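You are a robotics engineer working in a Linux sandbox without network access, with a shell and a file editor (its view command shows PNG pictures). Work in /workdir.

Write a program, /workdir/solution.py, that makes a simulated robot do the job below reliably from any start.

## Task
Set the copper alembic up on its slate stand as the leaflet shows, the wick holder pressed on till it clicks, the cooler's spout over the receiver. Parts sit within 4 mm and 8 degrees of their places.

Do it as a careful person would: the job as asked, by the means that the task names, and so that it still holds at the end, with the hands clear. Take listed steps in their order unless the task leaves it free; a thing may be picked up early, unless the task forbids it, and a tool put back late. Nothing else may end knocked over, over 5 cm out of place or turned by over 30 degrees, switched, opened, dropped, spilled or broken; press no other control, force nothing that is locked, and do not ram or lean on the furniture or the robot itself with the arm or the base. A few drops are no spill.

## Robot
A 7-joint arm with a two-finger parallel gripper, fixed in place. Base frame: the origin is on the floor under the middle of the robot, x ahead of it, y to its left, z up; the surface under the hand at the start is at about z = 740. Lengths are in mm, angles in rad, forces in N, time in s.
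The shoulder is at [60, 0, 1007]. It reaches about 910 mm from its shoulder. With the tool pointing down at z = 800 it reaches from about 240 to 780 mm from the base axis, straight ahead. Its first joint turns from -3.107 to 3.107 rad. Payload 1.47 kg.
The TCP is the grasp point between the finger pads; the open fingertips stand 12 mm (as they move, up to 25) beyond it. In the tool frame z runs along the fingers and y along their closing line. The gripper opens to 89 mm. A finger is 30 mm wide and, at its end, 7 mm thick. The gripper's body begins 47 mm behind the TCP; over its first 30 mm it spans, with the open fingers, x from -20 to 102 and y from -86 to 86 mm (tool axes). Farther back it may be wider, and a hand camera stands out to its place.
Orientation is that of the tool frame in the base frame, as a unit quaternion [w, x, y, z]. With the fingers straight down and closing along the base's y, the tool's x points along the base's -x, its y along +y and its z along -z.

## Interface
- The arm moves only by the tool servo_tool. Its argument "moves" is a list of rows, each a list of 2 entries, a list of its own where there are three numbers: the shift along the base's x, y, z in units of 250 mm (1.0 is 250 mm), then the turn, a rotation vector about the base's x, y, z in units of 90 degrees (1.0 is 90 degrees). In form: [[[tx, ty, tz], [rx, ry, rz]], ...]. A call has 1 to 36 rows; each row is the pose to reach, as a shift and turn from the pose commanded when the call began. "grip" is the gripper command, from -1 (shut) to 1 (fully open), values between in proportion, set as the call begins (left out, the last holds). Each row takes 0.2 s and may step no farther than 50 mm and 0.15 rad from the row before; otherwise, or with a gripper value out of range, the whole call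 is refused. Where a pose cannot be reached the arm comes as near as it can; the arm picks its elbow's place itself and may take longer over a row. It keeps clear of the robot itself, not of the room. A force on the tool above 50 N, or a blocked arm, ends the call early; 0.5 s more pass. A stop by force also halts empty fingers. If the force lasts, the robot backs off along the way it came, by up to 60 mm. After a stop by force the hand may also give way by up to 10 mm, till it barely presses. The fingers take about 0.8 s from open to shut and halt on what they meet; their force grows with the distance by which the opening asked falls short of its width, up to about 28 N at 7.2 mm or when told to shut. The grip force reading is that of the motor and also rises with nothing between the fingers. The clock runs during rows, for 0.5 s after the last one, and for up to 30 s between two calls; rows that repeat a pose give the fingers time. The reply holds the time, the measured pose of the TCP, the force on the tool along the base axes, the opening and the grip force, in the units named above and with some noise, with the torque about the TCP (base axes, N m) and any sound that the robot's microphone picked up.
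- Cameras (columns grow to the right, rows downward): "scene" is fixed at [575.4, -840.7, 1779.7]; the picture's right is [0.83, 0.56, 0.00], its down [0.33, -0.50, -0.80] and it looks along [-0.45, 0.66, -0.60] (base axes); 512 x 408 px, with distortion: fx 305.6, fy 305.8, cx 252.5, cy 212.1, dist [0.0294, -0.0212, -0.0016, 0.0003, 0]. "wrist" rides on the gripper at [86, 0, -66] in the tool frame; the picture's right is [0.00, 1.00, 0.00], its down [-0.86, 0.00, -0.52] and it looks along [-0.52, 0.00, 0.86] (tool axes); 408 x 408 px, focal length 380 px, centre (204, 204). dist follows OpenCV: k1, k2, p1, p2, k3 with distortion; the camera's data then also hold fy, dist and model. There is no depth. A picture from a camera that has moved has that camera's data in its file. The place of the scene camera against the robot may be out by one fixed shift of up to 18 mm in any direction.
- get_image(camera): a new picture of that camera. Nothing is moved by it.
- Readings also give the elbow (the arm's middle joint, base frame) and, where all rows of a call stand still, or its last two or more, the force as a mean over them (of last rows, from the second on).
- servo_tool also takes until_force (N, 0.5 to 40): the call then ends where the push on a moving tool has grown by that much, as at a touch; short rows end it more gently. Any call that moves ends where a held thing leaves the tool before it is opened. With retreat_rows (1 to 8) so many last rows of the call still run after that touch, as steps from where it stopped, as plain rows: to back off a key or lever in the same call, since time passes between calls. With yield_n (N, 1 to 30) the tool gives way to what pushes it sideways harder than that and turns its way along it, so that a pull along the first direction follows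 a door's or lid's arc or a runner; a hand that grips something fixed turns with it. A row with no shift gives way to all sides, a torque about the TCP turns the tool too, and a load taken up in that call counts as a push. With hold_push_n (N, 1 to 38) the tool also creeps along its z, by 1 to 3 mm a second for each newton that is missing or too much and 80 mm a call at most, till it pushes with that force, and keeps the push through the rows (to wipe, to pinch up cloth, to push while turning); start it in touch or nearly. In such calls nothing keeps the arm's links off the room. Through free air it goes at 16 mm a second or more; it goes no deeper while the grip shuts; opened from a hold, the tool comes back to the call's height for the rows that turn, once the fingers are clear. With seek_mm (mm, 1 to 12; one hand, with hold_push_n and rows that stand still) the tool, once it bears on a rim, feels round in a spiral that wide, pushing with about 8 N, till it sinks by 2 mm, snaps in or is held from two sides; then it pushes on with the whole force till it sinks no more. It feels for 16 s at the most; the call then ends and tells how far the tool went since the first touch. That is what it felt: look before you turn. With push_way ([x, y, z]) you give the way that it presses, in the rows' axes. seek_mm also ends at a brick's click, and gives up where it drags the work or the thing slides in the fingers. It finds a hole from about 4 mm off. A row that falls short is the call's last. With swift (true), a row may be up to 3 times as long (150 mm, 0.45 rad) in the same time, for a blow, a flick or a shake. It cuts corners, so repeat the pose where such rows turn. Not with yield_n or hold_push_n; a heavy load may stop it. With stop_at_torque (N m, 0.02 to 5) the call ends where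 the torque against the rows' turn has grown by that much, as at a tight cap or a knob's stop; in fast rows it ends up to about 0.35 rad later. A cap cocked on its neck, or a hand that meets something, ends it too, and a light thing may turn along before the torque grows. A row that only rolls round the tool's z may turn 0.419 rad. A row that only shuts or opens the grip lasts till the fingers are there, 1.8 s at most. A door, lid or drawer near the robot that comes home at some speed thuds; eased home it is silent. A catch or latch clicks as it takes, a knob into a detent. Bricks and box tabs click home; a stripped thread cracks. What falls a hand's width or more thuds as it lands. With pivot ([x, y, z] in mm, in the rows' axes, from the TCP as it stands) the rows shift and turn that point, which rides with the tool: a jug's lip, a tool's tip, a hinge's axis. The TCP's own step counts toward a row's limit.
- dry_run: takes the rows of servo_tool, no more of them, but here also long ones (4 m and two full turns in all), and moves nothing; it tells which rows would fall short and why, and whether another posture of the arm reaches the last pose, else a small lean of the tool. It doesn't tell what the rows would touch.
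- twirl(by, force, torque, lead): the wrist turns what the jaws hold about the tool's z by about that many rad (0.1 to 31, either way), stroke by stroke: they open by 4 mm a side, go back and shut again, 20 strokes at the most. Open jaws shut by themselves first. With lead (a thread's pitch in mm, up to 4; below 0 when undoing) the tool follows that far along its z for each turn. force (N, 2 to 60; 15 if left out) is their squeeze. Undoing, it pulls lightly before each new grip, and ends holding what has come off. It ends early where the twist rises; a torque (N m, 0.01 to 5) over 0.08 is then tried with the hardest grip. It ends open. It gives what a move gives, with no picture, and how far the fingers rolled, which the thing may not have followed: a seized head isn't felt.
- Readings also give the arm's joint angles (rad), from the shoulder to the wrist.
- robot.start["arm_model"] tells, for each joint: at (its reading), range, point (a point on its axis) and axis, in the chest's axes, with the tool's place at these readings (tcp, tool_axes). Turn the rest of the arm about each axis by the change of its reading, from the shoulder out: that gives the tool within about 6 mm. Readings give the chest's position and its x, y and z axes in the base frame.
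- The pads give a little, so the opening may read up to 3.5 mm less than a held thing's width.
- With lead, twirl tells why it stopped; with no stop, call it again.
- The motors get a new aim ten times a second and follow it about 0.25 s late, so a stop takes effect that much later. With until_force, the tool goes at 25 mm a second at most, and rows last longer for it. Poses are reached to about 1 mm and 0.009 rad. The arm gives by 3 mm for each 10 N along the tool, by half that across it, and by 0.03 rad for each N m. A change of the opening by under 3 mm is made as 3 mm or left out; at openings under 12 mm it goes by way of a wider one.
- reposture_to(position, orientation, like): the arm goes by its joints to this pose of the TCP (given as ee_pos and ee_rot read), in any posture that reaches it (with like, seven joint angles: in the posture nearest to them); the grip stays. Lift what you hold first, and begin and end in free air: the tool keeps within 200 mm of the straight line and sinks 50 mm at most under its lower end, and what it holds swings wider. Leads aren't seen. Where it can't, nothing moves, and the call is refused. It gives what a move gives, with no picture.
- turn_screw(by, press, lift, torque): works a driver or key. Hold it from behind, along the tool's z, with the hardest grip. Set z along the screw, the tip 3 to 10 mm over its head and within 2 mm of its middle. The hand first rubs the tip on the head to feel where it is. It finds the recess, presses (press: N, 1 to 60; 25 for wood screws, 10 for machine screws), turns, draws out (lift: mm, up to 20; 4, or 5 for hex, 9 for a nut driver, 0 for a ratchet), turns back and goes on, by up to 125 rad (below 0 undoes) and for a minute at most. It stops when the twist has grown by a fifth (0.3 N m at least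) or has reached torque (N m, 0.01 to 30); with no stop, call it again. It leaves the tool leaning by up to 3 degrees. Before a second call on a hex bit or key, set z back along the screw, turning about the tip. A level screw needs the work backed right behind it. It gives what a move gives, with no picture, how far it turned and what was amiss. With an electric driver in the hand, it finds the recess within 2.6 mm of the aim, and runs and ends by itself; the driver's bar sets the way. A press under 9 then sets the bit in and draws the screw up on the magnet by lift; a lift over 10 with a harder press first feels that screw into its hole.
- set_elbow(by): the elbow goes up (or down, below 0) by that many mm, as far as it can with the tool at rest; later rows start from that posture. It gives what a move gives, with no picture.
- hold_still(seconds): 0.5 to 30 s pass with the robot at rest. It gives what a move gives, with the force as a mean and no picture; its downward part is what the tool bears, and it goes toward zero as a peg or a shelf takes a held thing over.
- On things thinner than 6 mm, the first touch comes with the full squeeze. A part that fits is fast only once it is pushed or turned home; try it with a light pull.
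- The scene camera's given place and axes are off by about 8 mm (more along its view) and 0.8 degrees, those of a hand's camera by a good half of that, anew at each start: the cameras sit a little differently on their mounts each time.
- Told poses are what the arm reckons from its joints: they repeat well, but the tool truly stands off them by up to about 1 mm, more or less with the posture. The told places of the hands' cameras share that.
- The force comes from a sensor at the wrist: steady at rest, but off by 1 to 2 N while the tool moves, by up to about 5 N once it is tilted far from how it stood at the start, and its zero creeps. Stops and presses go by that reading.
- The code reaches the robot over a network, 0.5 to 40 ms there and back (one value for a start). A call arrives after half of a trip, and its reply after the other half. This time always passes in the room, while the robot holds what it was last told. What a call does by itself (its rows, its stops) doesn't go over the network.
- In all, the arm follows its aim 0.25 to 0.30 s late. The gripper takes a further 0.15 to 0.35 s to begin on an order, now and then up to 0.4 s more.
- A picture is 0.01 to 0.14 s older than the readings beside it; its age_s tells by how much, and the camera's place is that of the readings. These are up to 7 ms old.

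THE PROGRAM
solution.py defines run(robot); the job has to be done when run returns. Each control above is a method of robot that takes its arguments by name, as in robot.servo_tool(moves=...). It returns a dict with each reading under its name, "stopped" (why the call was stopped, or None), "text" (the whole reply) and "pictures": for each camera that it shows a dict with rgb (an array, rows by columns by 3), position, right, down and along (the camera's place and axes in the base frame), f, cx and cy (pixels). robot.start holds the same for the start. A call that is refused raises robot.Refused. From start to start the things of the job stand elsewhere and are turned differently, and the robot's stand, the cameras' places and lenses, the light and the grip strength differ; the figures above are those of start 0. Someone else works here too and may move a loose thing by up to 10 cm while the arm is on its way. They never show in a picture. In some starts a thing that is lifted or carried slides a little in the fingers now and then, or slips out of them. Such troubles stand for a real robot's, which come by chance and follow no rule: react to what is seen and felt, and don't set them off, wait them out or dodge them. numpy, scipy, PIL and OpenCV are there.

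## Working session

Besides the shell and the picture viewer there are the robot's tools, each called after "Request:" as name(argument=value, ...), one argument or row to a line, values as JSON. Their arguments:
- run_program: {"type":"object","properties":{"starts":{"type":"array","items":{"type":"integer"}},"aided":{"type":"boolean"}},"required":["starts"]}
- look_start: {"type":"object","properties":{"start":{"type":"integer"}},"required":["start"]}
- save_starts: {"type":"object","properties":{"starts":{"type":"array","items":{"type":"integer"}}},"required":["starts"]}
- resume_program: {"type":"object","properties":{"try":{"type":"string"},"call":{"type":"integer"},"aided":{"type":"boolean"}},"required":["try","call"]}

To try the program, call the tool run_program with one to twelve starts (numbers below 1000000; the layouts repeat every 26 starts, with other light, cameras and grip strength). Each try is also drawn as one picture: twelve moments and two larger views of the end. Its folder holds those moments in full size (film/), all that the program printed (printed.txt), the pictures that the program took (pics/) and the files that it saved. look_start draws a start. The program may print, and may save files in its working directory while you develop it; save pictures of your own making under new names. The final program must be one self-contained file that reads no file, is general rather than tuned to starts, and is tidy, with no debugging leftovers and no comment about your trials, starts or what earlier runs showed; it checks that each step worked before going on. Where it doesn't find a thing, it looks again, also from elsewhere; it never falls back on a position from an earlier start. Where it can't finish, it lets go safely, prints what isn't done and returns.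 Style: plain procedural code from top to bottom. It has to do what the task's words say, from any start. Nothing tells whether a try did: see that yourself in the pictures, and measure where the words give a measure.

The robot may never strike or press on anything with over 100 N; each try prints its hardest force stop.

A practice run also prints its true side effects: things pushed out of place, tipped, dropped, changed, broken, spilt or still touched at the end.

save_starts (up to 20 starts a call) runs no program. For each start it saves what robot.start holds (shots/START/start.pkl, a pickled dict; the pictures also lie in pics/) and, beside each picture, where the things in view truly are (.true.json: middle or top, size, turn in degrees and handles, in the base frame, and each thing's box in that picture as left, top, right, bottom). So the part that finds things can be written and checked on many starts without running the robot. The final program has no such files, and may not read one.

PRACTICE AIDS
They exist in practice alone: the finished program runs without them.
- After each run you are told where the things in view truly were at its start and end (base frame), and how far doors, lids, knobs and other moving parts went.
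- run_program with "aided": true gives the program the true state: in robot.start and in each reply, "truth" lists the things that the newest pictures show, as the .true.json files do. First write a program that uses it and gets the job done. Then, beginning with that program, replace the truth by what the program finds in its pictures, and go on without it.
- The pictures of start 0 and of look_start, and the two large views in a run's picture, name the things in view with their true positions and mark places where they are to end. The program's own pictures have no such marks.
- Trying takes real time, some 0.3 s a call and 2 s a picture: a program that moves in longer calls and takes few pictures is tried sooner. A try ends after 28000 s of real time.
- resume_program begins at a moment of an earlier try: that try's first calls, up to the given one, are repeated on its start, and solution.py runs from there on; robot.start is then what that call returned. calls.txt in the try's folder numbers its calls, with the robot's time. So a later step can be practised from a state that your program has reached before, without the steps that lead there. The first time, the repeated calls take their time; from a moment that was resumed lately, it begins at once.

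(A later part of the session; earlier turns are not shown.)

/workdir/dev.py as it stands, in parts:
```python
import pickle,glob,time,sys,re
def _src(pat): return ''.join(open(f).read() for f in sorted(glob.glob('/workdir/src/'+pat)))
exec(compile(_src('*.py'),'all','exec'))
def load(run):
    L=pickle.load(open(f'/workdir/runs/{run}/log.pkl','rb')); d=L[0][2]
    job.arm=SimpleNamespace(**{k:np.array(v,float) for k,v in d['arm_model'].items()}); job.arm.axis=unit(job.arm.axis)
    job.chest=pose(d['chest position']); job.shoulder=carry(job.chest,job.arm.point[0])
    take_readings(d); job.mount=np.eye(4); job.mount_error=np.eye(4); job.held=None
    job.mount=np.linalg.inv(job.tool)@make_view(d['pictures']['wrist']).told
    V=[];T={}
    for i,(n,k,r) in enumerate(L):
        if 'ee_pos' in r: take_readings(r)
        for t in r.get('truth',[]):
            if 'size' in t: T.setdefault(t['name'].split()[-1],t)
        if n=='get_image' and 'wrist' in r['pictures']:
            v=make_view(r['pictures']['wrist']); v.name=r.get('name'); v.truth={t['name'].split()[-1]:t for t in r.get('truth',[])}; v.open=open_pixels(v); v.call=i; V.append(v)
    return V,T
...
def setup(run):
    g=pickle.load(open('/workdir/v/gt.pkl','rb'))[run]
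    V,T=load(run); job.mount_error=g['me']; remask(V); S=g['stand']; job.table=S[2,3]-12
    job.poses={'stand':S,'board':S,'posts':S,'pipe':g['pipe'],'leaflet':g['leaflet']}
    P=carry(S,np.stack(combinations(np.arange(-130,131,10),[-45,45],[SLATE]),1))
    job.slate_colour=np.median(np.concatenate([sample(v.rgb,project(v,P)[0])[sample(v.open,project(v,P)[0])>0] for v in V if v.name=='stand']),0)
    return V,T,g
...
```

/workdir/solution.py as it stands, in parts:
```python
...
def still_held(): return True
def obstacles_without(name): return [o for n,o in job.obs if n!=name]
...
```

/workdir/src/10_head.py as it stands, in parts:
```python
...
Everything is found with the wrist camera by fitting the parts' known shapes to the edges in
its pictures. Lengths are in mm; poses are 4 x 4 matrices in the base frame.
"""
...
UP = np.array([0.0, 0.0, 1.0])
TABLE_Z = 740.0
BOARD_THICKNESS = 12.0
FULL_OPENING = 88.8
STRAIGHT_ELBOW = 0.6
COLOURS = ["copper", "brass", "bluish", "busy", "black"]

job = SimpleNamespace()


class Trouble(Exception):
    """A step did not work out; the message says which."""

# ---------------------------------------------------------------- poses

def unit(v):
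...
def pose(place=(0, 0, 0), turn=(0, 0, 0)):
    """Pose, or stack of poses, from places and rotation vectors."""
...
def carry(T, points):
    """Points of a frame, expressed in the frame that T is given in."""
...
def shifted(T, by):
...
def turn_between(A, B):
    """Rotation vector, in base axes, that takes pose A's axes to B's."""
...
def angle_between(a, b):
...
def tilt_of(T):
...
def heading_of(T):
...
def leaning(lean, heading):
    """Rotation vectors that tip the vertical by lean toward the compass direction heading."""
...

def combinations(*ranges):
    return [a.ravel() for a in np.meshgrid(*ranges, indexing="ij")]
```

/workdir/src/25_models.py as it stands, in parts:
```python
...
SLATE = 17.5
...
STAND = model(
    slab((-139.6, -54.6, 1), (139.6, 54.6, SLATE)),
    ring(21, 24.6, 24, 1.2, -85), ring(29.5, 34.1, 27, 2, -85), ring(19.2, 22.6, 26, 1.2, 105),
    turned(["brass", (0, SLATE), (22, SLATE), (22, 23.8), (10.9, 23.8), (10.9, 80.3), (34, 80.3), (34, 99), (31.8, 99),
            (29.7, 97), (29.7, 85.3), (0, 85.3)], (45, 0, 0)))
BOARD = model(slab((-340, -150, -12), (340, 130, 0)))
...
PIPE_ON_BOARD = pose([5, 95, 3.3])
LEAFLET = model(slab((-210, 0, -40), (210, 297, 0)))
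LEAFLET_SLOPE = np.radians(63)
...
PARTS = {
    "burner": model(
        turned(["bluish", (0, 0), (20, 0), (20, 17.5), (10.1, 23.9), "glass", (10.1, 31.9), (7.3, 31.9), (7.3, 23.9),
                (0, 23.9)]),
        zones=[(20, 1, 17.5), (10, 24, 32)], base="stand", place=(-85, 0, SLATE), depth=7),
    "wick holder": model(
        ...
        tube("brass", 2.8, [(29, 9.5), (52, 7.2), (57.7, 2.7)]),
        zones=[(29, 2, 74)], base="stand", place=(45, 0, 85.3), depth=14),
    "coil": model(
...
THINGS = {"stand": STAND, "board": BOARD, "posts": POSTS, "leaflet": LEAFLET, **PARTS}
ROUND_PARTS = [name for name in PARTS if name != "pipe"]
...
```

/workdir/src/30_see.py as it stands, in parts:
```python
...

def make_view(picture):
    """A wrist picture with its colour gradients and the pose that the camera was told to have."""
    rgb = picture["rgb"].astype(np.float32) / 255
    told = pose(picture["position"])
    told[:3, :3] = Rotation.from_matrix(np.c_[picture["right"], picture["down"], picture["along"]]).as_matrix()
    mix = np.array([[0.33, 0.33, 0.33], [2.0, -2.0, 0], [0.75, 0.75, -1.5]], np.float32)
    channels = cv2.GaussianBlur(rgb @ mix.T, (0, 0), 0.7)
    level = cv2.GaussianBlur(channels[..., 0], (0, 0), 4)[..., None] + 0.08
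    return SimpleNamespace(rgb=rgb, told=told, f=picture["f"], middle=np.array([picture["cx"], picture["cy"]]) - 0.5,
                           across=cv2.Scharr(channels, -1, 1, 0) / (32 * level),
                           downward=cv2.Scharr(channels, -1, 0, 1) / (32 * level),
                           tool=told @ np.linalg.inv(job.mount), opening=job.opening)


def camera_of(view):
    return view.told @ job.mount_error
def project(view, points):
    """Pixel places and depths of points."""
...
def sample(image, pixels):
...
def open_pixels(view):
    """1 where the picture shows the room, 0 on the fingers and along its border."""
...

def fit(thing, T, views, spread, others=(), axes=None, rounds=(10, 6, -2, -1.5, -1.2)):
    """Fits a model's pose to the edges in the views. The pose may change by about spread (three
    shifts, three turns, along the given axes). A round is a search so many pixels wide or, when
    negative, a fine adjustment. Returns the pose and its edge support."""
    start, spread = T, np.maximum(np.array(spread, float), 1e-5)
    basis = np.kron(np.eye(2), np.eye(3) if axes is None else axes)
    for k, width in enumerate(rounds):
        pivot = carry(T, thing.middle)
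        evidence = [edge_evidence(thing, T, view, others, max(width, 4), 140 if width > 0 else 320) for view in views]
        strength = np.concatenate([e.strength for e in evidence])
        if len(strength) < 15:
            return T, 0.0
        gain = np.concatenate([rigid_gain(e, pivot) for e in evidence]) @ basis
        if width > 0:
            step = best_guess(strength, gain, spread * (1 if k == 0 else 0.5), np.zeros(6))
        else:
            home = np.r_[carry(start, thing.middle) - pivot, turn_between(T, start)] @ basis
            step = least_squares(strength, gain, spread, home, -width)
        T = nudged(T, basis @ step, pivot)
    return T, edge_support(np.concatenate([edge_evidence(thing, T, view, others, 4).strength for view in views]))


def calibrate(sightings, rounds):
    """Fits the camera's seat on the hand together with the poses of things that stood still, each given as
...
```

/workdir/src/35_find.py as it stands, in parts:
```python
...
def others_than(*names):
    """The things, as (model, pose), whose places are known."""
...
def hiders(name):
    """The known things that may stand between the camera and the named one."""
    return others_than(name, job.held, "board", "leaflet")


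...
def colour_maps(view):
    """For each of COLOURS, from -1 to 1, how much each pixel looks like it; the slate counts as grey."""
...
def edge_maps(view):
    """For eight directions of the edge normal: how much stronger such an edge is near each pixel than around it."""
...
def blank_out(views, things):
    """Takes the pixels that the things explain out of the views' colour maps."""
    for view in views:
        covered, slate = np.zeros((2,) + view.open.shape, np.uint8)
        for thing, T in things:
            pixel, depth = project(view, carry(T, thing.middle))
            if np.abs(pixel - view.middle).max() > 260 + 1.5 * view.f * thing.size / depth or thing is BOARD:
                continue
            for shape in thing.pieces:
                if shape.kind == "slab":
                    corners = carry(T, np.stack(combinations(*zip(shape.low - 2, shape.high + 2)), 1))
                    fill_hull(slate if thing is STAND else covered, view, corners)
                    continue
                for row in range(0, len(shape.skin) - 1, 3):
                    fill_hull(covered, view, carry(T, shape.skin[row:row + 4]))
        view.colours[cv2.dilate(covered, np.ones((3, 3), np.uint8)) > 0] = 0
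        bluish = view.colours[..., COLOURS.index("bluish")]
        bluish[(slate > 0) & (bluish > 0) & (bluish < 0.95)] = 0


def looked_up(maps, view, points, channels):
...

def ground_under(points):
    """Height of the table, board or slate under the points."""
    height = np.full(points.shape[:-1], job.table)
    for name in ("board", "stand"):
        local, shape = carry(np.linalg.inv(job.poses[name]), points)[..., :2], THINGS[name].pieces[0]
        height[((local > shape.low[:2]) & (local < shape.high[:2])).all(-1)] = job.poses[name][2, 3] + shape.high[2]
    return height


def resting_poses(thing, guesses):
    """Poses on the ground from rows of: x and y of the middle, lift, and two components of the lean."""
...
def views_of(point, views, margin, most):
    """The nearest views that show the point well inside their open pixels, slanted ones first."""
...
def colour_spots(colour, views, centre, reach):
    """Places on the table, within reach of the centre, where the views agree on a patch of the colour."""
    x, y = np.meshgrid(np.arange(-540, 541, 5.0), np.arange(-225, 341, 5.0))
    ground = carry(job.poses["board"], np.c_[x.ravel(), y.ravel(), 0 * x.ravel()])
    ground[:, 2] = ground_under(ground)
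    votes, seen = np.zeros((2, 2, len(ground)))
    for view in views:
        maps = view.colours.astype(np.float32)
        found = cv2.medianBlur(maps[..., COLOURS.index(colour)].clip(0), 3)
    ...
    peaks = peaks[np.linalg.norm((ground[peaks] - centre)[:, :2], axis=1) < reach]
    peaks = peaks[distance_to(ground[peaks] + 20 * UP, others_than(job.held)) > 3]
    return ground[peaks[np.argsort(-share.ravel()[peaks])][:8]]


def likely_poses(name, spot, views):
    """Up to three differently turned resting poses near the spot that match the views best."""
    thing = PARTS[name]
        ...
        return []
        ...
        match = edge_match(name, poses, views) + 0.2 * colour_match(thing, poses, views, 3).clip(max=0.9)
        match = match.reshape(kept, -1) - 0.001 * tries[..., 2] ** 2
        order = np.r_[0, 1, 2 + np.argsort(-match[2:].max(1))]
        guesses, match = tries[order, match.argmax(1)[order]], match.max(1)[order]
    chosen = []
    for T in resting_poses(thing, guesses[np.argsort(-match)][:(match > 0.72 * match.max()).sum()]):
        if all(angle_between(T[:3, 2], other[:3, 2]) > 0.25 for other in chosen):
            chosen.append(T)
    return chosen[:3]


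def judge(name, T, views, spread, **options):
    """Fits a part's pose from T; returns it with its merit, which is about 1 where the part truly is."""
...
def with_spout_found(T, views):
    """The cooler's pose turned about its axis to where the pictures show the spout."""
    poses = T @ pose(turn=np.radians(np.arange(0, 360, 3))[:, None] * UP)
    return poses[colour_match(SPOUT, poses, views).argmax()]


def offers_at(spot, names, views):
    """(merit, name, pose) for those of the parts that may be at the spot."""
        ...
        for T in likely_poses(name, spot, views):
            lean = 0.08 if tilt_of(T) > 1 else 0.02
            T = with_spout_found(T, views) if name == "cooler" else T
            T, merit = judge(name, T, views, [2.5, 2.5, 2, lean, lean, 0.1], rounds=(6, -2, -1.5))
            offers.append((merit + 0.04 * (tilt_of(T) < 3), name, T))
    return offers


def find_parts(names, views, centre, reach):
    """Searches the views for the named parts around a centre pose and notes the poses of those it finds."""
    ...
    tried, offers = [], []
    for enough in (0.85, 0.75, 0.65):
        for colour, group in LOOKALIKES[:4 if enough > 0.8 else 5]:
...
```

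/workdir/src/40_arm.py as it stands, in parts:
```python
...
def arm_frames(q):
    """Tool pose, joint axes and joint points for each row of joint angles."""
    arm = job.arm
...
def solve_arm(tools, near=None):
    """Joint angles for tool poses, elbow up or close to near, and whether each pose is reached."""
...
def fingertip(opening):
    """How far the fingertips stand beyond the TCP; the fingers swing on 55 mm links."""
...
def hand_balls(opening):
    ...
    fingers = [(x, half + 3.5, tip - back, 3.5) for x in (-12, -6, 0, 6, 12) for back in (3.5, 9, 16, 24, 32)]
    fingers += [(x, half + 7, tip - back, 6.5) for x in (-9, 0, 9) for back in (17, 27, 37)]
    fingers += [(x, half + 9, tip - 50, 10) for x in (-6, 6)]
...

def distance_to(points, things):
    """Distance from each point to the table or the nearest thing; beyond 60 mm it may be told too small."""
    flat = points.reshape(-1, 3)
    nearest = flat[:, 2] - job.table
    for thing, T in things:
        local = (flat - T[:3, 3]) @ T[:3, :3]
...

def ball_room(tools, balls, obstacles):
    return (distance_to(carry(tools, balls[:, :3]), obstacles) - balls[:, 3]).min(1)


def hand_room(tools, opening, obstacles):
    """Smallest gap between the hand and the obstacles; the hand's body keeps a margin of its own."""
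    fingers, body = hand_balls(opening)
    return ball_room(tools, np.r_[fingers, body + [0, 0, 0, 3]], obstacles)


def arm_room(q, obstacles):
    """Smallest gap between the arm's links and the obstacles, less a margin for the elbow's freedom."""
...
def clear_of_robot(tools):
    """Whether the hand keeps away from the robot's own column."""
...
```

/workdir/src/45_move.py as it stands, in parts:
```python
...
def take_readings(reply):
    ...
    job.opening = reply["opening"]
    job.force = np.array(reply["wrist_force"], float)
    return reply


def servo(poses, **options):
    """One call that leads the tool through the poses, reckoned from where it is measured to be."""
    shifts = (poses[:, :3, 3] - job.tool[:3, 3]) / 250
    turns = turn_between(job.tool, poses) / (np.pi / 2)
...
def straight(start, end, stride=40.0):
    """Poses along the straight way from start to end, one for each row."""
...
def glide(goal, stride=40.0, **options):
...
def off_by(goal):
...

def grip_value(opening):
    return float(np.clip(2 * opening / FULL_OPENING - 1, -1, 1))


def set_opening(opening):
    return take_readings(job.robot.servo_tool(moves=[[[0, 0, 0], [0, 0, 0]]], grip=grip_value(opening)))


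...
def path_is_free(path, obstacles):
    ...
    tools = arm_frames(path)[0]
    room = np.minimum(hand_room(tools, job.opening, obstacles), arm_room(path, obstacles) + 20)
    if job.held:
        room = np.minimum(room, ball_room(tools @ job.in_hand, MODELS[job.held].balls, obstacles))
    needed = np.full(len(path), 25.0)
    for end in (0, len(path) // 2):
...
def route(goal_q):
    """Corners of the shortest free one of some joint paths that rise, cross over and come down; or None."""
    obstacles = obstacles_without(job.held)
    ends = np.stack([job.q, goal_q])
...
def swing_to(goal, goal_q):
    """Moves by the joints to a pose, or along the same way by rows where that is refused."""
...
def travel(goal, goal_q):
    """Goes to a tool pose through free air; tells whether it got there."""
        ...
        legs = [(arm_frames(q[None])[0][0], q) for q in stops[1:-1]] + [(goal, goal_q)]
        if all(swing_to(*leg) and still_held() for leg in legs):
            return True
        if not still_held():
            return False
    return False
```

```bash
cd /workdir; python3 - <<'E'
def sub(p,a,b):
    p='/workdir/src/'+p; s=open(p).read(); assert a in s,(p,a); open(p,'w').write(s.replace(a,b))
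sub('10_head.py','STRAIGHT_ELBOW = 0.6\n','STRAIGHT_ELBOW = 0.6\nSTANDOFF = 55.0\nHOVER = 24.0\nLIKELY = 0.65\n')
sub('10_head.py','''def combinations(''','''def spins(count):
    """Turns about the z axis, evenly spread round the circle."""
    return pose(turn=np.arange(count)[:, None] * 2 * np.pi / count * UP)


def combinations(''')
sub('30_see.py','''axes=None, rounds=(10, 6, -2, -1.5, -1.2)):''','''axes=None, about=None, rounds=(10, 6, -2, -1.5, -1.2)):''')
sub('30_see.py','''    shifts, three turns, along the given axes). A round is a search so many pixels wide or, when
    negative, a fine adjustment. Returns the pose and its edge support."""
''','''    shifts, three turns, along the given axes and about the given point of the model). A round is a search
    so many pixels wide or, when negative, a fine adjustment. Returns the pose and its edge support."""
    about = thing.middle if about is None else about
''')
sub('30_see.py','''        pivot = carry(T, thing.middle)
        evidence = [''','''        pivot = carry(T, about)
        evidence = [''')
sub('30_see.py','''home = np.r_[carry(start, thing.middle) - pivot, turn_between(T, start)] @ basis''','''home = np.r_[carry(start, about) - pivot, turn_between(T, start)] @ basis''')
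sub('30_see.py','''    return SimpleNamespace(rgb=rgb, told=told, f=picture["f"], middle=np.array([picture["cx"], picture["cy"]]) - 0.5,''','''    view = SimpleNamespace(rgb=rgb, told=told, f=picture["f"], middle=np.array([picture["cx"], picture["cy"]]) - 0.5,''')
sub('30_see.py','''tool=told @ np.linalg.inv(job.mount), opening=job.opening)
''','''tool=told @ np.linalg.inv(job.mount), opening=job.opening)
    view.open = open_pixels(view)
    return view
''')
sub('30_see.py','''    told = pose(picture["position"])
    told[:3, :3] = Rotation.from_matrix(np.c_[picture["right"], picture["down"], picture["along"]]).as_matrix()
''','''    told = told_pose(picture)
''')
sub('30_see.py','''def make_view(''','''def told_pose(picture):
    axes = np.c_[picture["right"], picture["down"], picture["along"]]
    return pose(picture["position"], Rotation.from_matrix(axes).as_rotvec())


def make_view(''')
sub('35_find.py','''        match = match.reshape(kept, -1) - 0.001 * tries[..., 2] ** 2
''','''        match = match.reshape(kept, -1) - 0.001 * tries[..., 2] ** 2 - (np.hypot(tries[..., 3], tries[..., 4]) > 2.4)
''')
sub('35_find.py','''    chosen = []
    for T in resting_poses(thing, guesses[np.argsort(-match)][:(match > 0.72 * match.max()).sum()]):
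        if all(angle_between(T[:3, 2], other[:3, 2]) > 0.25 for other in chosen):
            chosen.append(T)
    return chosen[:3]
''','''    match[:2] *= 1.2
    chosen = []
    for T in resting_poses(thing, guesses[np.argsort(-match)][:(match > 0.7 * match.max()).sum()]):
        if all(angle_between(T[:3, 2], other[:3, 2]) > 0.15 for other in chosen):
            chosen.append(T)
    return chosen[:4]
''')
sub('35_find.py','Up to three','Up to four')
sub('35_find.py','''    poses = T @ pose(turn=np.radians(np.arange(0, 360, 3))[:, None] * UP)''','''    poses = T @ spins(120)''')
sub('35_find.py','''            lean = 0.08 if tilt_of(T) > 1 else 0.02
            T = with_spout_found(T, views) if name == "cooler" else T
            T, merit = judge(name, T, views, [2.5, 2.5, 2, lean, lean, 0.1], rounds=(6, -2, -1.5))
            offers.append((merit + 0.04 * (tilt_of(T) < 3), name, T))
    return offers
''','''            offers.append(offer(name, with_spout_found(T, views) if name == "cooler" else T, views))
    return offers


def paint(views):
    """Works out the views' colour and edge maps, less what the known things explain."""
    for view in views:
        view.colours, view.edges = colour_maps(view), edge_maps(view)
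    blank_out(views, others_than(job.held))
''')
sub('35_find.py','''def offers_at(''','''def offer(name, T, views):
    """(merit, name, pose) for a loose part near the pose T; one that stands upright is the likelier."""
    upright = tilt_of(T) < 0.5
    lean = 0 if upright else 0.08
    spread = [2.5, 2.5, 2, lean, lean, 0.1 * (name == "cooler")]
    T, merit = judge(name, T, views, spread, axes=T[:3, :3], rounds=(7, -2, -1.5, -1.2))
    return merit + 0.05 * upright, name, T


def offers_at(''')
sub('35_find.py','''    for view in views:
        view.colours, view.edges = colour_maps(view), edge_maps(view)
    blank_out(views, others_than(job.held))
    tried''','''    paint(views)
    tried''')
sub('35_find.py','(0.85, 0.75, 0.65)','(0.85, 0.75, LIKELY)')
sub('35_find.py','''def ground_under(''','''def outline_contrast(thing, poses, views, margin):
    """For each pose: how much lighter the pictures are just inside the top outline of a slab than just outside."""
    shape = thing.pieces[0]
    top = np.flatnonzero(shape.crease[:, 2] == shape.high[2])
    top = top[::len(top) // 28]
    outward = margin * unit(shape.crease_normal[top] * [1, 1, 0])
    inner, outer = carry(poses, shape.crease[top] - outward), carry(poses, shape.crease[top] + outward)
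    total, count = np.zeros((2, len(poses)))
    for view in views:
        light = np.log(cv2.GaussianBlur(view.rgb.mean(2), (0, 0), 1.5) + 0.03)
        light[view.open == 0] = np.nan
        step = (looked_up(light[..., None], view, inner, 0) - looked_up(light[..., None], view, outer, 0))
        total += np.nansum(step.clip(-0.25, 0.25), 1) / 0.25
        count += np.isfinite(step).sum(1)
    return total / (count + 6 * len(views))


def find_slab(thing, poses, views, shade):
    """Of the poses and their neighbours, the one where a slab stands out most, darker (shade -1) or
    lighter (1) than what is round it; and how clearly it does, up to 1."""
    for margin in (14, 8, 4):
        contrast = shade * np.concatenate([outline_contrast(thing, some, views, margin)
                                           for some in np.array_split(poses, 1 + len(poses) // 5000)])
        best = poses[contrast.argmax()]
        x, y, turn = combinations(*[np.linspace(-margin, margin, 9)] * 3)
        poses = pose(best[:3, 3] + np.c_[x, y, 0 * x], turn[:, None] / thing.size * UP) @ shifted(best, -best[:3, 3])
    return best, contrast.max()


def ground_under(''')
sub('40_arm.py','''    fingers += [(x, half + 7, tip - back, 6.5)''','''    fingers += [(x, half + out, tip, 0) for x in (-15, 0, 15) for out in (0, 7)]
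    fingers += [(x, half, tip - back, 0) for x in (-15, 15) for back in (7, 14, 22)]
    fingers += [(x, half + 7, tip - back, 6.5)''')
sub('40_arm.py','''def ball_room(tools, balls, obstacles):
    return (distance_to(carry(tools, balls[:, :3]), obstacles) - balls[:, 3]).min(1)


''','')
sub('40_arm.py','''    return ball_room(tools, np.r_[fingers, body + [0, 0, 0, 3]], obstacles)
''','''    balls = np.r_[fingers, body + [0, 0, 0, 4]]
    return (distance_to(carry(tools, balls[:, :3]), obstacles) - balls[:, 3]).min(-1)


def load_room(tools, obstacles):
    """Smallest gap between the hand, with what it holds, and the obstacles."""
    room = hand_room(tools, job.opening, obstacles)
    if job.held:
        room = np.minimum(room, distance_to(carry(tools @ job.in_hand, PARTS[job.held].dots[::2]), obstacles).min(1))
    return room
''')
sub('45_move.py','''    room = np.minimum(hand_room(tools, job.opening, obstacles), arm_room(path, obstacles) + 20)
    if job.held:
        room = np.minimum(room, ball_room(tools @ job.in_hand, MODELS[job.held].balls, obstacles))
''','''    room = np.minimum(load_room(tools, obstacles), arm_room(path, obstacles) + 20)
''')
sub('45_move.py','obstacles_without(job.held)','others_than()')
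sub('45_move.py','''        if all(swing_to(*leg) and still_held() for leg in legs):
            return True
        if not still_held():
            return False
    return False
''','''        if all(swing_to(*leg) for leg in legs):
            return True
    return False
''')
sub('45_move.py','''    job.force = np.array(reply["wrist_force"], float)
    return reply
''','''    job.force = np.array(reply["wrist_force"], float)
    if job.held and job.opening < job.grip_width - 6:
        name, job.held = job.held, None
        job.poses[name] = job.tool @ job.in_hand
        raise Slipped(f"the {name} slipped out of the fingers")
    return reply
''')
sub('10_head.py','''# ---------------------------------------------------------------- poses''','''class Slipped(Trouble):
    """The fingers have lost the part."""


# ---------------------------------------------------------------- poses''')
sub('45_move.py','''def grip_value(opening):
    return float(np.clip(2 * opening / FULL_OPENING - 1, -1, 1))


def set_opening(opening):
    return take_readings(job.robot.servo_tool(moves=[[[0, 0, 0], [0, 0, 0]]], grip=grip_value(opening)))
''','''def settle_at(goal):
    """Corrects what is left of the way to a pose close by."""
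    for _ in range(3):
        if off_by(goal) < 0.45:
            return
        glide(goal, 10)


def set_opening(opening):
    return servo(job.tool[None], grip=float(np.clip(2 * opening / FULL_OPENING - 1, -1, 1)))
''')
sub('25_models.py','zones=[(29, 2, 74)]','zones=[(29, 25, 74)]')
for f in ('35_find.py',):
    s=open('/workdir/src/'+f).read().replace('others_than(job.held)','others_than()').replace('others_than(name, job.held, "board", "leaflet")','others_than(name, "board", "leaflet")'); open('/workdir/src/'+f,'w').write(s)
E
cat > src/50_look.py <<'E'
# ---------------------------------------------------------------- looking

def take_view():
    return make_view(job.robot.get_image(camera="wrist")["pictures"]["wrist"])


def look_around(point, distance, slants, subject=None, toward=None):
    """Views of a point from different sides, one for each wished slant (degrees off the vertical), as far
    as the arm can take them. Only the subject may stand in the line of sight."""
    slant, heading, roll, scale = combinations(np.radians([10, 21, 32, 44, 56]), np.arange(12) * np.pi / 6,
                                               np.arange(8) * np.pi / 4, [1, 1.3, 1.7])
    cameras = (pose(point, leaning(slant, heading)) @ pose((scale * distance)[:, None] * UP)
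               @ pose(turn=(heading + roll)[:, None] * UP) @ pose(turn=[np.pi, 0, 0]))
    tools = cameras @ np.linalg.inv(job.mount)
    lean = angle_between(tools[:, :3, 2], -UP)
    kept = np.flatnonzero((lean < 1.0) & clear_of_robot(tools))
    q, reached = solve_arm(tools[kept])
    kept, q = kept[reached], q[reached]
    obstacles = others_than()
    room = np.minimum(hand_room(tools[kept], FULL_OPENING, obstacles), load_room(tools[kept], obstacles))
    free = (room > 25) & (arm_room(q, obstacles) > 10)
    kept, q = kept[free], q[free]
    sight = point + unit(cameras[kept, None, :3, 3] - point) * np.arange(25, 180, 8)[:, None]
    hidden = distance_to(sight, hiders(subject)).min(1, initial=99) < 8 if subject else 0
    cost = 2.5 * (scale[kept] - 1) + 0.6 * lean[kept] + 2.0 * hidden
    if toward is not None:
        cost += 0.5 * (1 - np.cos(heading[kept] - toward))
    views = []
    for wished in np.radians(slants):
        ranking = cost + 2.2 * np.abs(slant[kept] - wished) + 0.08 * np.abs(q - job.q).sum(1)
        for i in np.argsort(ranking)[:5]:
            if travel(tools[kept[i]], q[i]):
                if not job.held and job.opening < FULL_OPENING - 4:
                    set_opening(FULL_OPENING)
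                views.append(take_view())
                apart = np.abs(np.angle(np.exp(1j * (heading[kept] - heading[kept[i]]))))
                cost += 2.2 * np.maximum(1 - apart / 1.9, 0) ** 1.5
                break
    if not views:
        raise Trouble("the arm can't bring the camera to where it has to look")
    return views


def sweep_for_stand():
    """Looks over the table, ever farther to both sides of the hand, until the stand is in view."""
    ahead = np.arctan2(*(job.tool[:3, 3] - job.shoulder)[1::-1])
    for distance, turn in zip(*combinations([560, 430, 690], [0, 0.5, -0.5, 1.0, -1.0, 1.5, -1.5])):
        way = np.array([np.cos(ahead + turn), np.sin(ahead + turn), 0])
        point = job.shoulder * [1, 1, 0] + distance * way + (TABLE_Z + BOARD_THICKNESS) * UP
        views = look_around(point, 560, [21], toward=ahead + turn + np.pi)
        x, y, heading = combinations(*[np.arange(-260, 261, 13)] * 2, np.radians(np.arange(0, 180, 7.5)))
        slate, contrast = find_slab(STAND, pose(point + np.c_[x, y, 0 * x], heading[:, None] * UP), views, -1)
        fits = [fit(STAND, T, views, [4, 4, 8, 0, 0, 0.02]) for T in slate @ spins(2)]
        stand, support = max(fits, key=lambda found: found[1])
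        if contrast > 0.45 and support > 0.2:
            return stand
    raise Trouble("the slate stand is nowhere to be seen")


def measure_stand(stand, views, rounds):
    """Fits the stand, the board and the camera's seat on the hand to the views."""
    views = [view for view in views if views_of(stand[:3, 3], [view], 20, 1)]
    stand, = calibrate([(STAND, stand, views, [5, 5, 6, 0, 0, 0.02])], rounds)
    for view in views:
        view.open = open_pixels(view)
    board = fit(BOARD, stand, views, [4, 4, 0, 0, 0, 0.015])[0]
    job.poses.update(stand=stand, board=board, posts=board)
    return stand


def find_leaflet(views):
    """Notes where the leaflet stands behind the board; tells whether it is seen."""
    u, v, turn = combinations(np.arange(-300, 301, 15), np.arange(130, 341, 12), np.radians(np.arange(-28, 29, 4)))
    poses = (job.poses["board"] @ pose(np.c_[u, v, 0 * u - BOARD_THICKNESS], turn[:, None] * UP)
             @ pose(turn=[LEAFLET_SLOPE, 0, 0]))
    leaflet, contrast = find_slab(LEAFLET, poses, views, 1)
    if contrast > 0.15:
        job.poses["leaflet"] = leaflet
    return contrast > 0.15


def slate_colour(views):
    points = carry(job.poses["stand"], np.stack(combinations(np.arange(-130, 131, 10), [-45, 45], [SLATE]), 1))
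    pixels = [project(view, points)[0] for view in views]
    return np.median(np.concatenate([sample(v.rgb, p)[sample(v.open, p) > 0] for v, p in zip(views, pixels)]), 0)


def survey():
    """Looks the whole table over: the stand, the leaflet, what is in its place already and the loose parts."""
    job.poses, job.table = {}, TABLE_Z + 230 + 60 * ("column" in job.seated)
    stand = sweep_for_stand()
    views = []
    for along in (330, 110, -110, -330):
        views += look_around(carry(stand, [along, 15, 15]), 400, [32, 32, 32])
    stand = measure_stand(stand, views, (14, 10, 6, 4, -2, -1.5))
    if not find_leaflet(views):
        find_leaflet(views + look_around(carry(stand, [0, 280, 60]), 500, [21, 32]))
    job.table = TABLE_Z + 140 + 150 * ("column" in job.seated)
    close = look_around(carry(stand, [-60, 0, 30]), 230, [32, 21, 32])
    close += look_around(carry(stand, [50, 0, 70]), 190, [32, 10, 44])
    stand = measure_stand(stand, views + close, (6, -2, -1.5, -1.2, -1))
    job.table, job.slate_colour = stand[2, 3] - BOARD_THICKNESS, slate_colour(views)
    earlier, job.seated = job.seated, []
    for name in PARTS:
        if name in earlier and PARTS[name].base in job.seated + ["stand"]:
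            check_seat(name, views_of(carry(place_of(name), PARTS[name].middle), views + close, 20, 5))
    if "pipe" not in job.seated:
        job.poses["pipe"] = fit(PARTS["pipe"], job.poses["posts"] @ PIPE_ON_BOARD, views, [2, 2, 1, 0.02, 0.01, 0.01])[0]
    find_parts([name for name in ROUND_PARTS if name not in job.poses], views, stand[:3, 3], 700)
    for along, behind in ((-400, 200), (400, 200), (-200, -130), (200, -130), (-450, -50), (450, -50), (0, 170)):
        missing = [name for name in ROUND_PARTS if name not in job.poses]
        if missing:
            point = carry(stand, [along, behind, 10])
            find_parts(missing, look_around(point, 360, [44, 32, 44]), point, 260)


def locate(name):
    """Looks closely at a loose part, and round about if it isn't where it was. Notes its pose and
    returns the views."""
    thing = PARTS[name]
    for _ in range(3):
        if name not in job.poses:
            break
        T = job.poses[name]
        middle = carry(T, thing.middle)
        views = look_around(middle, 150 + thing.size, [32, 44, 21] if tilt_of(T) > 1 else [32, 32], name)
        del job.poses[name]
        paint(views)
        if name == "pipe":
            T, merit = judge(name, T, views, [2, 2, 2, 0.03, 0.02, 0.02])
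        else:
            merit, _, T = max([offer(name, T, views)] + offers_at(middle, [name], views), key=lambda o: o[0])
        note(name, "located", merit, T)
        if merit > LIKELY:
            job.poses[name] = T
            return views
        if name != "pipe":
            find_parts([name], look_around(middle, 340, [32, 44, 32]), middle, 200)
    raise Trouble(f"the {name} isn't to be found")


def place_of(name):
    """The pose that a part is to have, on its base as that was last seen."""
    thing, stand = PARTS[name], job.poses["stand"]
    if name == "pipe":
        short, long = job.poses["dome"][:3, 3], job.poses["coil"][:3, 3]
        middle = (short + long) / 2 * [1, 1, 0] + (long[2] + thing.place[2]) * UP
        return pose(middle, np.arctan2(*(long - short)[1::-1]) * UP)
    return pose(job.poses[thing.base][:3, 3], heading_of(stand) * UP) @ pose(thing.place)


def check_seat(name, views):
    """Measures a part at its place and tells whether it sits there well."""
    place = place_of(name)
    job.poses.pop(name, None)
    T, support = fit(PARTS[name], place, views, [2, 2, 3.5, 0.05, 0.05, 0.08], hiders(name), axes=place[:3, :3])
    off = carry(np.linalg.inv(place), T[:3, 3])
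    turned = np.degrees(angle_between(T[:3, 0], place[:3, 0])) if name in ("cooler", "pipe") else 0
    note(name, "checked", support, off, tilt_of(T), turned)
    if support < 0.2:
        return False
    if np.hypot(*off[:2]) > 3.2 or abs(off[2]) > 2.5 or tilt_of(T) > 5 or turned > 7:
        job.poses[name] = T
        return False
    level = pose(T[:3, 3] * [1, 1, 0] + place[2, 3] * UP, heading_of(T) * UP)
    job.poses[name] = fit(PARTS[name], level, views, [1, 1, 0.2, 0.003, 0.003, 0.02], hiders(name), rounds=(-1.5, -1))[0]
    job.seated.append(name)
    return True
E
cat > src/60_plan.py <<'E'
# ---------------------------------------------------------------- planning grips

def zone_holds(thing, radius, low, high):
    """Tool poses, in the part's frame, that put the pads on a zone; with what each costs."""
    slant, level, across, deep = combinations(np.radians(np.arange(0, 136, 11.25)), np.linspace(low + 1.5, high - 1.5, 8),
                                              [0, -5, 5, -10, 10], [0, 3, 6, 10, 15])
    tip = fingertip(2 * radius)
    tools = (pose(level[:, None] * UP, (np.pi + slant)[:, None] * [0, 1, 0])
             @ pose(np.c_[across, 0 * deep, deep - tip]))
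    heights = np.linspace(low, high, 60)
    x, _, z = np.moveaxis(carry(np.linalg.inv(tools), heights[:, None] * UP), -1, 0)
    on_pads = (np.abs(x) < 14.5) & (z < tip - 0.3) & (z > tip - 27)
    contact = on_pads.mean(1) * (high - low)
    centre = (on_pads * heights).sum(1) / np.maximum(on_pads.sum(1), 1)
    beyond = tip - (on_pads * z).sum(1) / np.maximum(on_pads.sum(1), 1)
    cost = (1.2 * np.maximum(1 - contact / 18, 0) + 0.02 * np.abs(across) + 0.15 * np.maximum(6 - beyond, 0)
            + 0.008 * np.abs(centre - thing.middle[2]) * np.sin(slant))
    cost[(contact < 5.3) | (hand_room(tools @ pose(0.5 * UP), 2 * radius + 2.4, [(thing, pose())], False) < 0.7)] = np.inf
    best = cost.reshape(13, 8, 25).argmin(1)
    chosen = (np.arange(13)[:, None] * 200 + best * 25 + np.arange(25)).ravel()
    chosen = chosen[np.isfinite(cost[chosen])]
    return tools[chosen], cost[chosen]


@functools.cache
def holds_of(name):
    """The ways to hold a part: the tool's pose in the part's frame, the width between the pads, how much wider
    the fingers stand while they come and go, and a cost."""
    thing, holds = PARTS[name], []
    for radius, low, high in thing.zones:
        tools, costs = zone_holds(thing, radius, low, high)
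        tools, costs = np.r_[tools, tools @ spins(2)[1]], np.r_[costs, costs]
        for gape, extra in ((17, 0), (9, 0.5)):
            room = np.min([hand_room(tools @ pose(-back * UP), 2 * radius + gape, [(thing, pose())], False)
                           for back in (0, 14, 30, STANDOFF)], 0)
            holds += [SimpleNamespace(tool=tool, width=2 * radius, gape=gape, cost=cost + extra)
                      for tool, cost in zip(tools[room > 1], costs[room > 1])]
    if name == "pipe":
        for slant, side in zip(*combinations([0, 0.25, -0.25, 0.5, -0.5], [0, 1])):
            tool = pose([5, 0, 97], [0, np.pi + slant, 0]) @ pose((12 - fingertip(9.6)) * UP) @ spins(2)[side]
            holds.append(SimpleNamespace(tool=tool, width=9.6, gape=20, cost=1.5 * (tool[0, 0] < 0)))
    return holds


def lean_cost(tools):
    return (angle_between(tools[..., :3, 2], -UP) / 0.75) ** 2


def stance_costs(tools, hold, obstacles, rise):
    """For tool poses at which a part is taken or set down: a cost, endless where the hand has no room or the
    arm doesn't reach on the way to and from it; and the joint angles."""
    cost, joints = np.full(len(tools), np.inf), np.zeros((len(tools), 7))
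    opened = np.stack([tools @ pose(-back * UP) for back in (0, 14, 30, STANDOFF)])
    raised = np.stack([shifted(tools, share * rise * UP) for share in (0, 0.3, 0.6, 1)])
    kept = np.flatnonzero((lean_cost(tools) < 5) & clear_of_robot(tools))
    room = np.full(len(tools), np.inf)
    for poses, opening in ((opened[:1], hold.width + hold.gape), (raised, hold.width), (opened[1:], hold.width + hold.gape)):
        room[kept] = np.minimum(room[kept], hand_room(poses[:, kept], opening, obstacles).min(0))
        kept = kept[room[kept] > 0.9]
    if len(kept) == 0:
        return cost, joints
    q, reached = solve_arm(tools[kept])
    for ends in (opened[-1], raised[-1]):
        reached &= solve_arm(ends[kept], q)[1]
    reached &= arm_room(q, obstacles) > 0
    awkward = (np.maximum(0.95 - q[:, 3], 0) + 2 * np.maximum(0.45 - np.abs(q[:, 5]), 0)
               + np.maximum(np.abs(q[:, 6]) - 2.4, 0) + 0.1 * np.abs(q[:, 4]) + 0.02 * np.abs(q[:, 6]))
    total = lean_cost(tools[kept]) + 1.5 * np.maximum(1 - room[kept] / 8, 0) ** 2 + awkward
    cost[kept], joints[kept] = np.where(reached, total, np.inf), q
    return cost, joints


def turns_of(name):
    """The turns about its axis in which a part may be taken."""
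    return spins(1 if name == "pipe" else 24)


def obstacles_near(point, *left_out):
    return [(thing, T) for thing, T in others_than(*left_out)
            if np.linalg.norm(carry(T, thing.middle) - point) < thing.size + 520]


def plan_grip(name, place):
    """The cheapest way to take a part from where it is so that it can be set at the place, if one is given.
    Returns the hold, turned as it is to be taken, with the joint angles and the whole cost; or None."""
    thing, T, turns = PARTS[name], job.poses[name], turns_of(name)
    if name not in ("cooler", "pipe"):
        T = T @ pose(turn=np.arctan2(T[2, 1], T[2, 0]) * UP)
    here = obstacles_near(T[:3, 3], name)
    holds, best = holds_of(name), None

    def bound(hold):
        setting = 0 if place is None else 1.3 * lean_cost(place @ hold.tool)
        return hold.cost + lean_cost(T @ turns @ hold.tool).min() + setting

    for least, hold in sorted(((bound(hold), hold) for hold in holds), key=lambda pair: pair[0]):
        if least > (best.cost - 0.15 if best else 9):
            break
        tools = T @ turns @ hold.tool
        cost, q = stance_costs(tools, hold, here, thing.depth + 30 if name in ("pipe", "coil") else 45)
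        cost += hold.cost + 2 * np.abs(tools[:, 2, 1])
        if place is not None and np.isfinite(cost).any():
            setting = 1.3 * stance_costs(place @ turns @ hold.tool, hold, obstacles_near(place[:3, 3], name),
                                         thing.depth + HOVER)[0]
            cost += setting if name in ("cooler", "pipe") else setting.min()
        i = cost.argmin()
        if cost[i] < (best.cost if best else np.inf):
            best = SimpleNamespace(tool=np.linalg.inv(job.poses[name]) @ tools[i], width=hold.width, gape=hold.gape,
                                   q=q[i], cost=cost[i])
    return best


def plan_setting(name, hold, places, rise):
    """Of the places for the held part, the one that suits the hand best, with the joint angles; or None."""
    tools = places @ np.linalg.inv(job.in_hand)
    cost, q = stance_costs(tools, hold, others_than(), rise)
    cost += 0.03 * np.abs(q - job.q).sum(1)
    i = cost.argmin()
    return (places[i], q[i]) if np.isfinite(cost[i]) else None


def free_spots(name):
    """A few roomy and well reached places on the flat of the board or the table, the best first."""
    size = PARTS[name].size
    u, v = combinations(np.arange(-480, 481, 20), np.arange(-110, 191, 20))
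    spots = carry(job.poses["board"], np.c_[u, v, 0 * u])
    spots[:, 2] = ground_under(spots)
    around = ground_under(spots[:, None] + carry(spins(10), [size + 8, 0, 0]))
    things = others_than(name, "board")
    room = np.min([distance_to(spots + height * UP, things, False) for height in (10, 50, 100)], 0) - size
    reach = np.linalg.norm((spots - job.shoulder)[:, :2], axis=1)
    merit = np.minimum(room, 90) - 0.25 * np.maximum(np.abs(reach - 540) - 60, 0)
    merit[(np.ptp(around, axis=1) > 1) | (room < 15)] = -np.inf
    chosen = []
    while len(chosen) < 4 and np.isfinite(merit.max()):
        chosen.append(spots[merit.argmax()])
        merit[np.linalg.norm(spots - chosen[-1], axis=1) < 90] = -np.inf
    return chosen
E
cat > src/70_work.py <<'E'
# ---------------------------------------------------------------- taking and setting

def measure_hold(view):
    """Brings the held part's pose in the hand up to date from a view."""
    thing, start = PARTS[job.held], view.tool @ job.in_hand
    grip = carry(np.linalg.inv(job.in_hand), (fingertip(job.grip_width) - 8) * UP)
    options = dict(axes=view.tool[:3, :3], about=grip)
    twist = 0.04 if job.held == "cooler" else 0.01
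    T, support = fit(thing, start, [view], [0.8, 0.8, 0.6, 0.008, 0.008, twist], rounds=(5, -2, -1.5, -1.2), **options)
    for reach, turn, pixels in ((2.5, 0.06, 14), (5, 0.2, 30)):
        slid, better = fit(thing, start, [view], [reach, 0.8, reach, 0.015, turn, twist],
                           rounds=(pixels, pixels // 2, 5, -2, -1.5, -1.2), **options)
        if better > support + 0.025:
            T, support = slid, better
    note(job.held, "in hand", support, view.tool, start, T)
    job.in_hand = np.linalg.inv(view.tool) @ T
    return support


def take(name, hold, views):
    """Grips a part as planned and lifts it; tells whether it is in the hand."""
    thing = PARTS[name]
    standoff = job.poses[name] @ hold.tool @ pose(-STANDOFF * UP)
    if not travel(standoff, solve_arm(standoff[None], hold.q)[0][0]):
        return False
    set_opening(hold.width + hold.gape)
    view = take_view()
    lean = 0.03 if tilt_of(job.poses[name]) > 0.5 else 0
    spread = [1.5, 1.5, 1, lean, lean, 0.02 * (name in ("cooler", "pipe"))]
    T = fit(thing, job.poses[name], views + [view], spread, hiders(name), axes=job.poses[name][:3, :3], rounds=(-2, -1.5, -1))[0]
    support = fit(thing, T, [view], np.array(spread) / 2, hiders(name), axes=T[:3, :3], rounds=(-2, -1.5))[1]
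    note(name, "before the grip", support, T)
    if support < 0.15:
        return False
    job.poses[name], tool = T, T @ hold.tool
    glide(tool @ pose(-35 * UP))
    reply = glide(tool, 4, until_force=6)
    if not reply["stopped"]:
        settle_at(tool)
    note(name, "at the grip", reply["stopped"], off_by(tool), job.force)
    if off_by(tool) < 3:
        set_opening(hold.width - 12)
        note(name, "gripped", job.opening, hold.width, job.force)
        if hold.width - 5 < job.opening < hold.width + 2:
            job.held, job.grip_width, job.in_hand = name, job.opening, np.linalg.inv(tool) @ job.poses.pop(name)
            rise = thing.depth + 30 if name in ("pipe", "coil") else 45
            servo(np.stack([shifted(job.tool, up * UP) for up in np.r_[2, 5, np.arange(10, rise + 5, 8)]]))
            return True
        set_opening(hold.width + hold.gape)
    glide(job.tool @ pose(-STANDOFF * UP), 12)
    return False


def tool_for(place):
    """The tool pose, turned no more than need be, that puts the held part at the place."""
    if job.held not in ("cooler", "pipe"):
        now = job.tool @ job.in_hand
        axis = np.cross(now[:3, 2], place[:3, 2])
        place = pose(place[:3, 3], unit(axis) * angle_between(now[:3, 2], place[:3, 2])) @ shifted(now, -now[:3, 3])
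    return place @ np.linalg.inv(job.in_hand)


def lower_to(tool):
    """Lowers the held part gently until it bears; returns by how much the tool is then above the given pose."""
    reply = glide(shifted(tool, -6 * UP), 1.4 + max(job.tool[2, 3] - tool[2, 3] - 40, 0) / 30, until_force=4.5)
    note(job.held, "lowered", reply["stopped"], job.tool[:3, 3] - tool[:3, 3], job.force, reply["moment"])
    return job.tool[2, 3] - tool[2, 3]


def let_go(hold):
    name, job.held = job.held, None
    job.poses[name] = job.tool @ job.in_hand
    set_opening(hold.width + hold.gape)
    back = job.tool @ pose(-STANDOFF * UP)
    servo(np.r_[straight(job.tool, job.tool @ pose(-12 * UP), 4), straight(job.tool @ pose(-12 * UP), back, 15)])


def clicks_home():
    """Pushes along the tool, harder each time, until a click is heard."""
    top = job.tool[2, 3]
    for push in (12, 22, 30, 38):
        reply = servo(np.stack([job.tool] * 14), hold_push_n=push)
        note("pressed", push, job.tool[2, 3] - top, job.force, reply["text"])
        if "click" in reply["text"]:
            return True
        if job.tool[2, 3] < top - 10:
            break
    return False


def seen_place(name, view):
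    """The held part's place as the view shows its base; None if the base isn't there."""
    place, shifts = place_of(name), []
    for base in ["coil"] if name == "pipe" else [PARTS[name].base]:
        others = hiders(base) + [(PARTS[name], view.tool @ job.in_hand)]
        T, support = fit(THINGS[base], job.poses[base], [view], [0.8, 0.8, 0.1, 0, 0, 0.002], others, rounds=(5, -2, -1.5, -1))
        note(name, "base seen", support, T[:3, 3] - job.poses[base][:3, 3])
        if support > 0.15:
            place = shifted(place, (T @ np.linalg.inv(job.poses[base]) @ place)[:3, 3] - place[:3, 3])
    return place


def seat(name, hold):
    """Carries the held part to its place and sets it in; tells whether it went all the way in."""
    thing = PARTS[name]
    rise = thing.depth + HOVER
    measure_hold(take_view())
    found = plan_setting(name, hold, place_of(name) @ spins(1 if name in ("cooler", "pipe") else 24), rise)
    if not found:
        return False
    hover = shifted(found[0] @ np.linalg.inv(job.in_hand), rise * UP)
    if not travel(hover, solve_arm(hover[None], found[1])[0][0]):
        return False
    for aside in np.r_[np.zeros((2, 3)), carry(spins(4), [1.8, 0, 0])]:
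        view = take_view()
        measure_hold(view)
        tool = shifted(tool_for(seen_place(name, view)), aside)
        if hand_room(tool[None], hold.width, others_than())[0] < -0.5:
            return False
        glide(shifted(tool, rise * UP))
        glide(shifted(tool, (thing.depth + 4) * UP), 8, until_force=5)
        settle_at(shifted(tool, (thing.depth + 4) * UP))
        short = lower_to(tool)
        if name == "wick holder" and short < thing.depth - 2:
            job.clicked = angle_between(job.tool[:3, 2], -UP) < 0.1 and clicks_home()
            return True
        if short < 2.5:
            return True
        glide(shifted(tool, rise * UP), 8)
    return False


def set_down(name, hold):
    """Puts the held part on a free spot: upright if the hand can do that, else as it lay, with its top
    toward the robot."""
    lying = job.rested
    for upright in (True, False):
        for spot in free_spots(name):
            inward = np.arctan2(*(job.shoulder - spot)[1::-1]) - np.arctan2(lying[1, 2], lying[0, 2])
            turns = (inward + np.radians([0, 25, -25, 50, -50]))[:, None] * UP
            places = pose(spot) @ (spins(24) if upright else pose(turn=turns) @ shifted(lying, -carry(lying, PARTS[name].middle)))
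            places = shifted(places, (spot[2] - carry(places[0], PARTS[name].dots)[:, 2].min()) * UP)
            found = plan_setting(name, hold, places, 45)
            if not found:
                continue
            tool = found[0] @ np.linalg.inv(job.in_hand)
            if travel(shifted(tool, 45 * UP), solve_arm(shifted(tool, 45 * UP)[None], found[1])[0][0]):
                measure_hold(take_view())
                tool = tool_for(found[0])
                glide(shifted(tool, 8 * UP), 8, until_force=5)
                lower_to(tool)
                let_go(hold)
                return
    raise Trouble(f"there is no free spot for the {name}")


def mount(name):
    """Takes a part and sets it in its place, by way of a free spot where it has to be gripped anew."""
    thing = PARTS[name]
    for _ in range(6):
        views = locate(name)
        hold = plan_grip(name, place_of(name)) or plan_grip(name, None)
        if hold is None:
            raise Trouble(f"the hand has no room to take the {name}")
        note(name, "plan", hold.cost, hold.width, hold.gape, job.poses[name] @ hold.tool, hold.tool)
        job.rested, job.hold = job.poses[name], hold
        if not take(name, hold, views):
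            continue
        if not seat(name, hold):
            set_down(name, hold)
            continue
        let_go(hold)
        top = carry(place_of(name), thing.middle * (1 if name == "pipe" else 1.6))
        if check_seat(name, look_around(top, 150 + thing.size, [32, 44], name)):
            return
    raise Trouble(f"the {name} won't sit in its place")


def prepare(robot):
    start = robot.start
    job.robot, job.held, job.seated, job.poses = robot, None, [], {}
    take_readings(start)
    job.arm = SimpleNamespace(**{key: np.array(value, float) for key, value in start["arm_model"].items()})
    job.arm.axis = unit(job.arm.axis)
    job.chest = pose(start["chest position"])
    job.shoulder = carry(job.chest, job.arm.point[0])
    job.mount, job.mount_error = np.linalg.inv(job.tool) @ told_pose(start["pictures"]["wrist"]), np.eye(4)


def run(robot):
    prepare(robot)
    for _ in range(2):
        try:
            survey()
            for name in PARTS:
                if name not in job.seated:
                    mount(name)
            break
        except Trouble as trouble:
            print(f"Trouble: {trouble}.")
            if job.held:
                set_down(job.held, job.hold)
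    missing = [name for name in PARTS if name not in job.seated]
    print("Not in place: " + ", ".join(missing) + "." if missing else "The alembic is set up.")
E
python3 - <<'E'
def sub(p,a,b):
    p='/workdir/src/'+p; s=open(p).read(); assert a in s,(p,a); open(p,'w').write(s.replace(a,b))
sub('40_arm.py','def distance_to(points, things):','def distance_to(points, things, with_table=True):')
sub('40_arm.py','nearest = flat[:, 2] - job.table\n','nearest = flat[:, 2] - job.table if with_table else np.full(len(flat), 500.0)\n')
sub('40_arm.py','def hand_room(tools, opening, obstacles):','def hand_room(tools, opening, obstacles, with_table=True):')
sub('40_arm.py','obstacles) - balls[:, 3]).min(-1)','obstacles, with_table) - balls[:, 3]).min(-1)')
E
cat > devtail.py <<'E'


class _Log:
    def __init__(self, robot):
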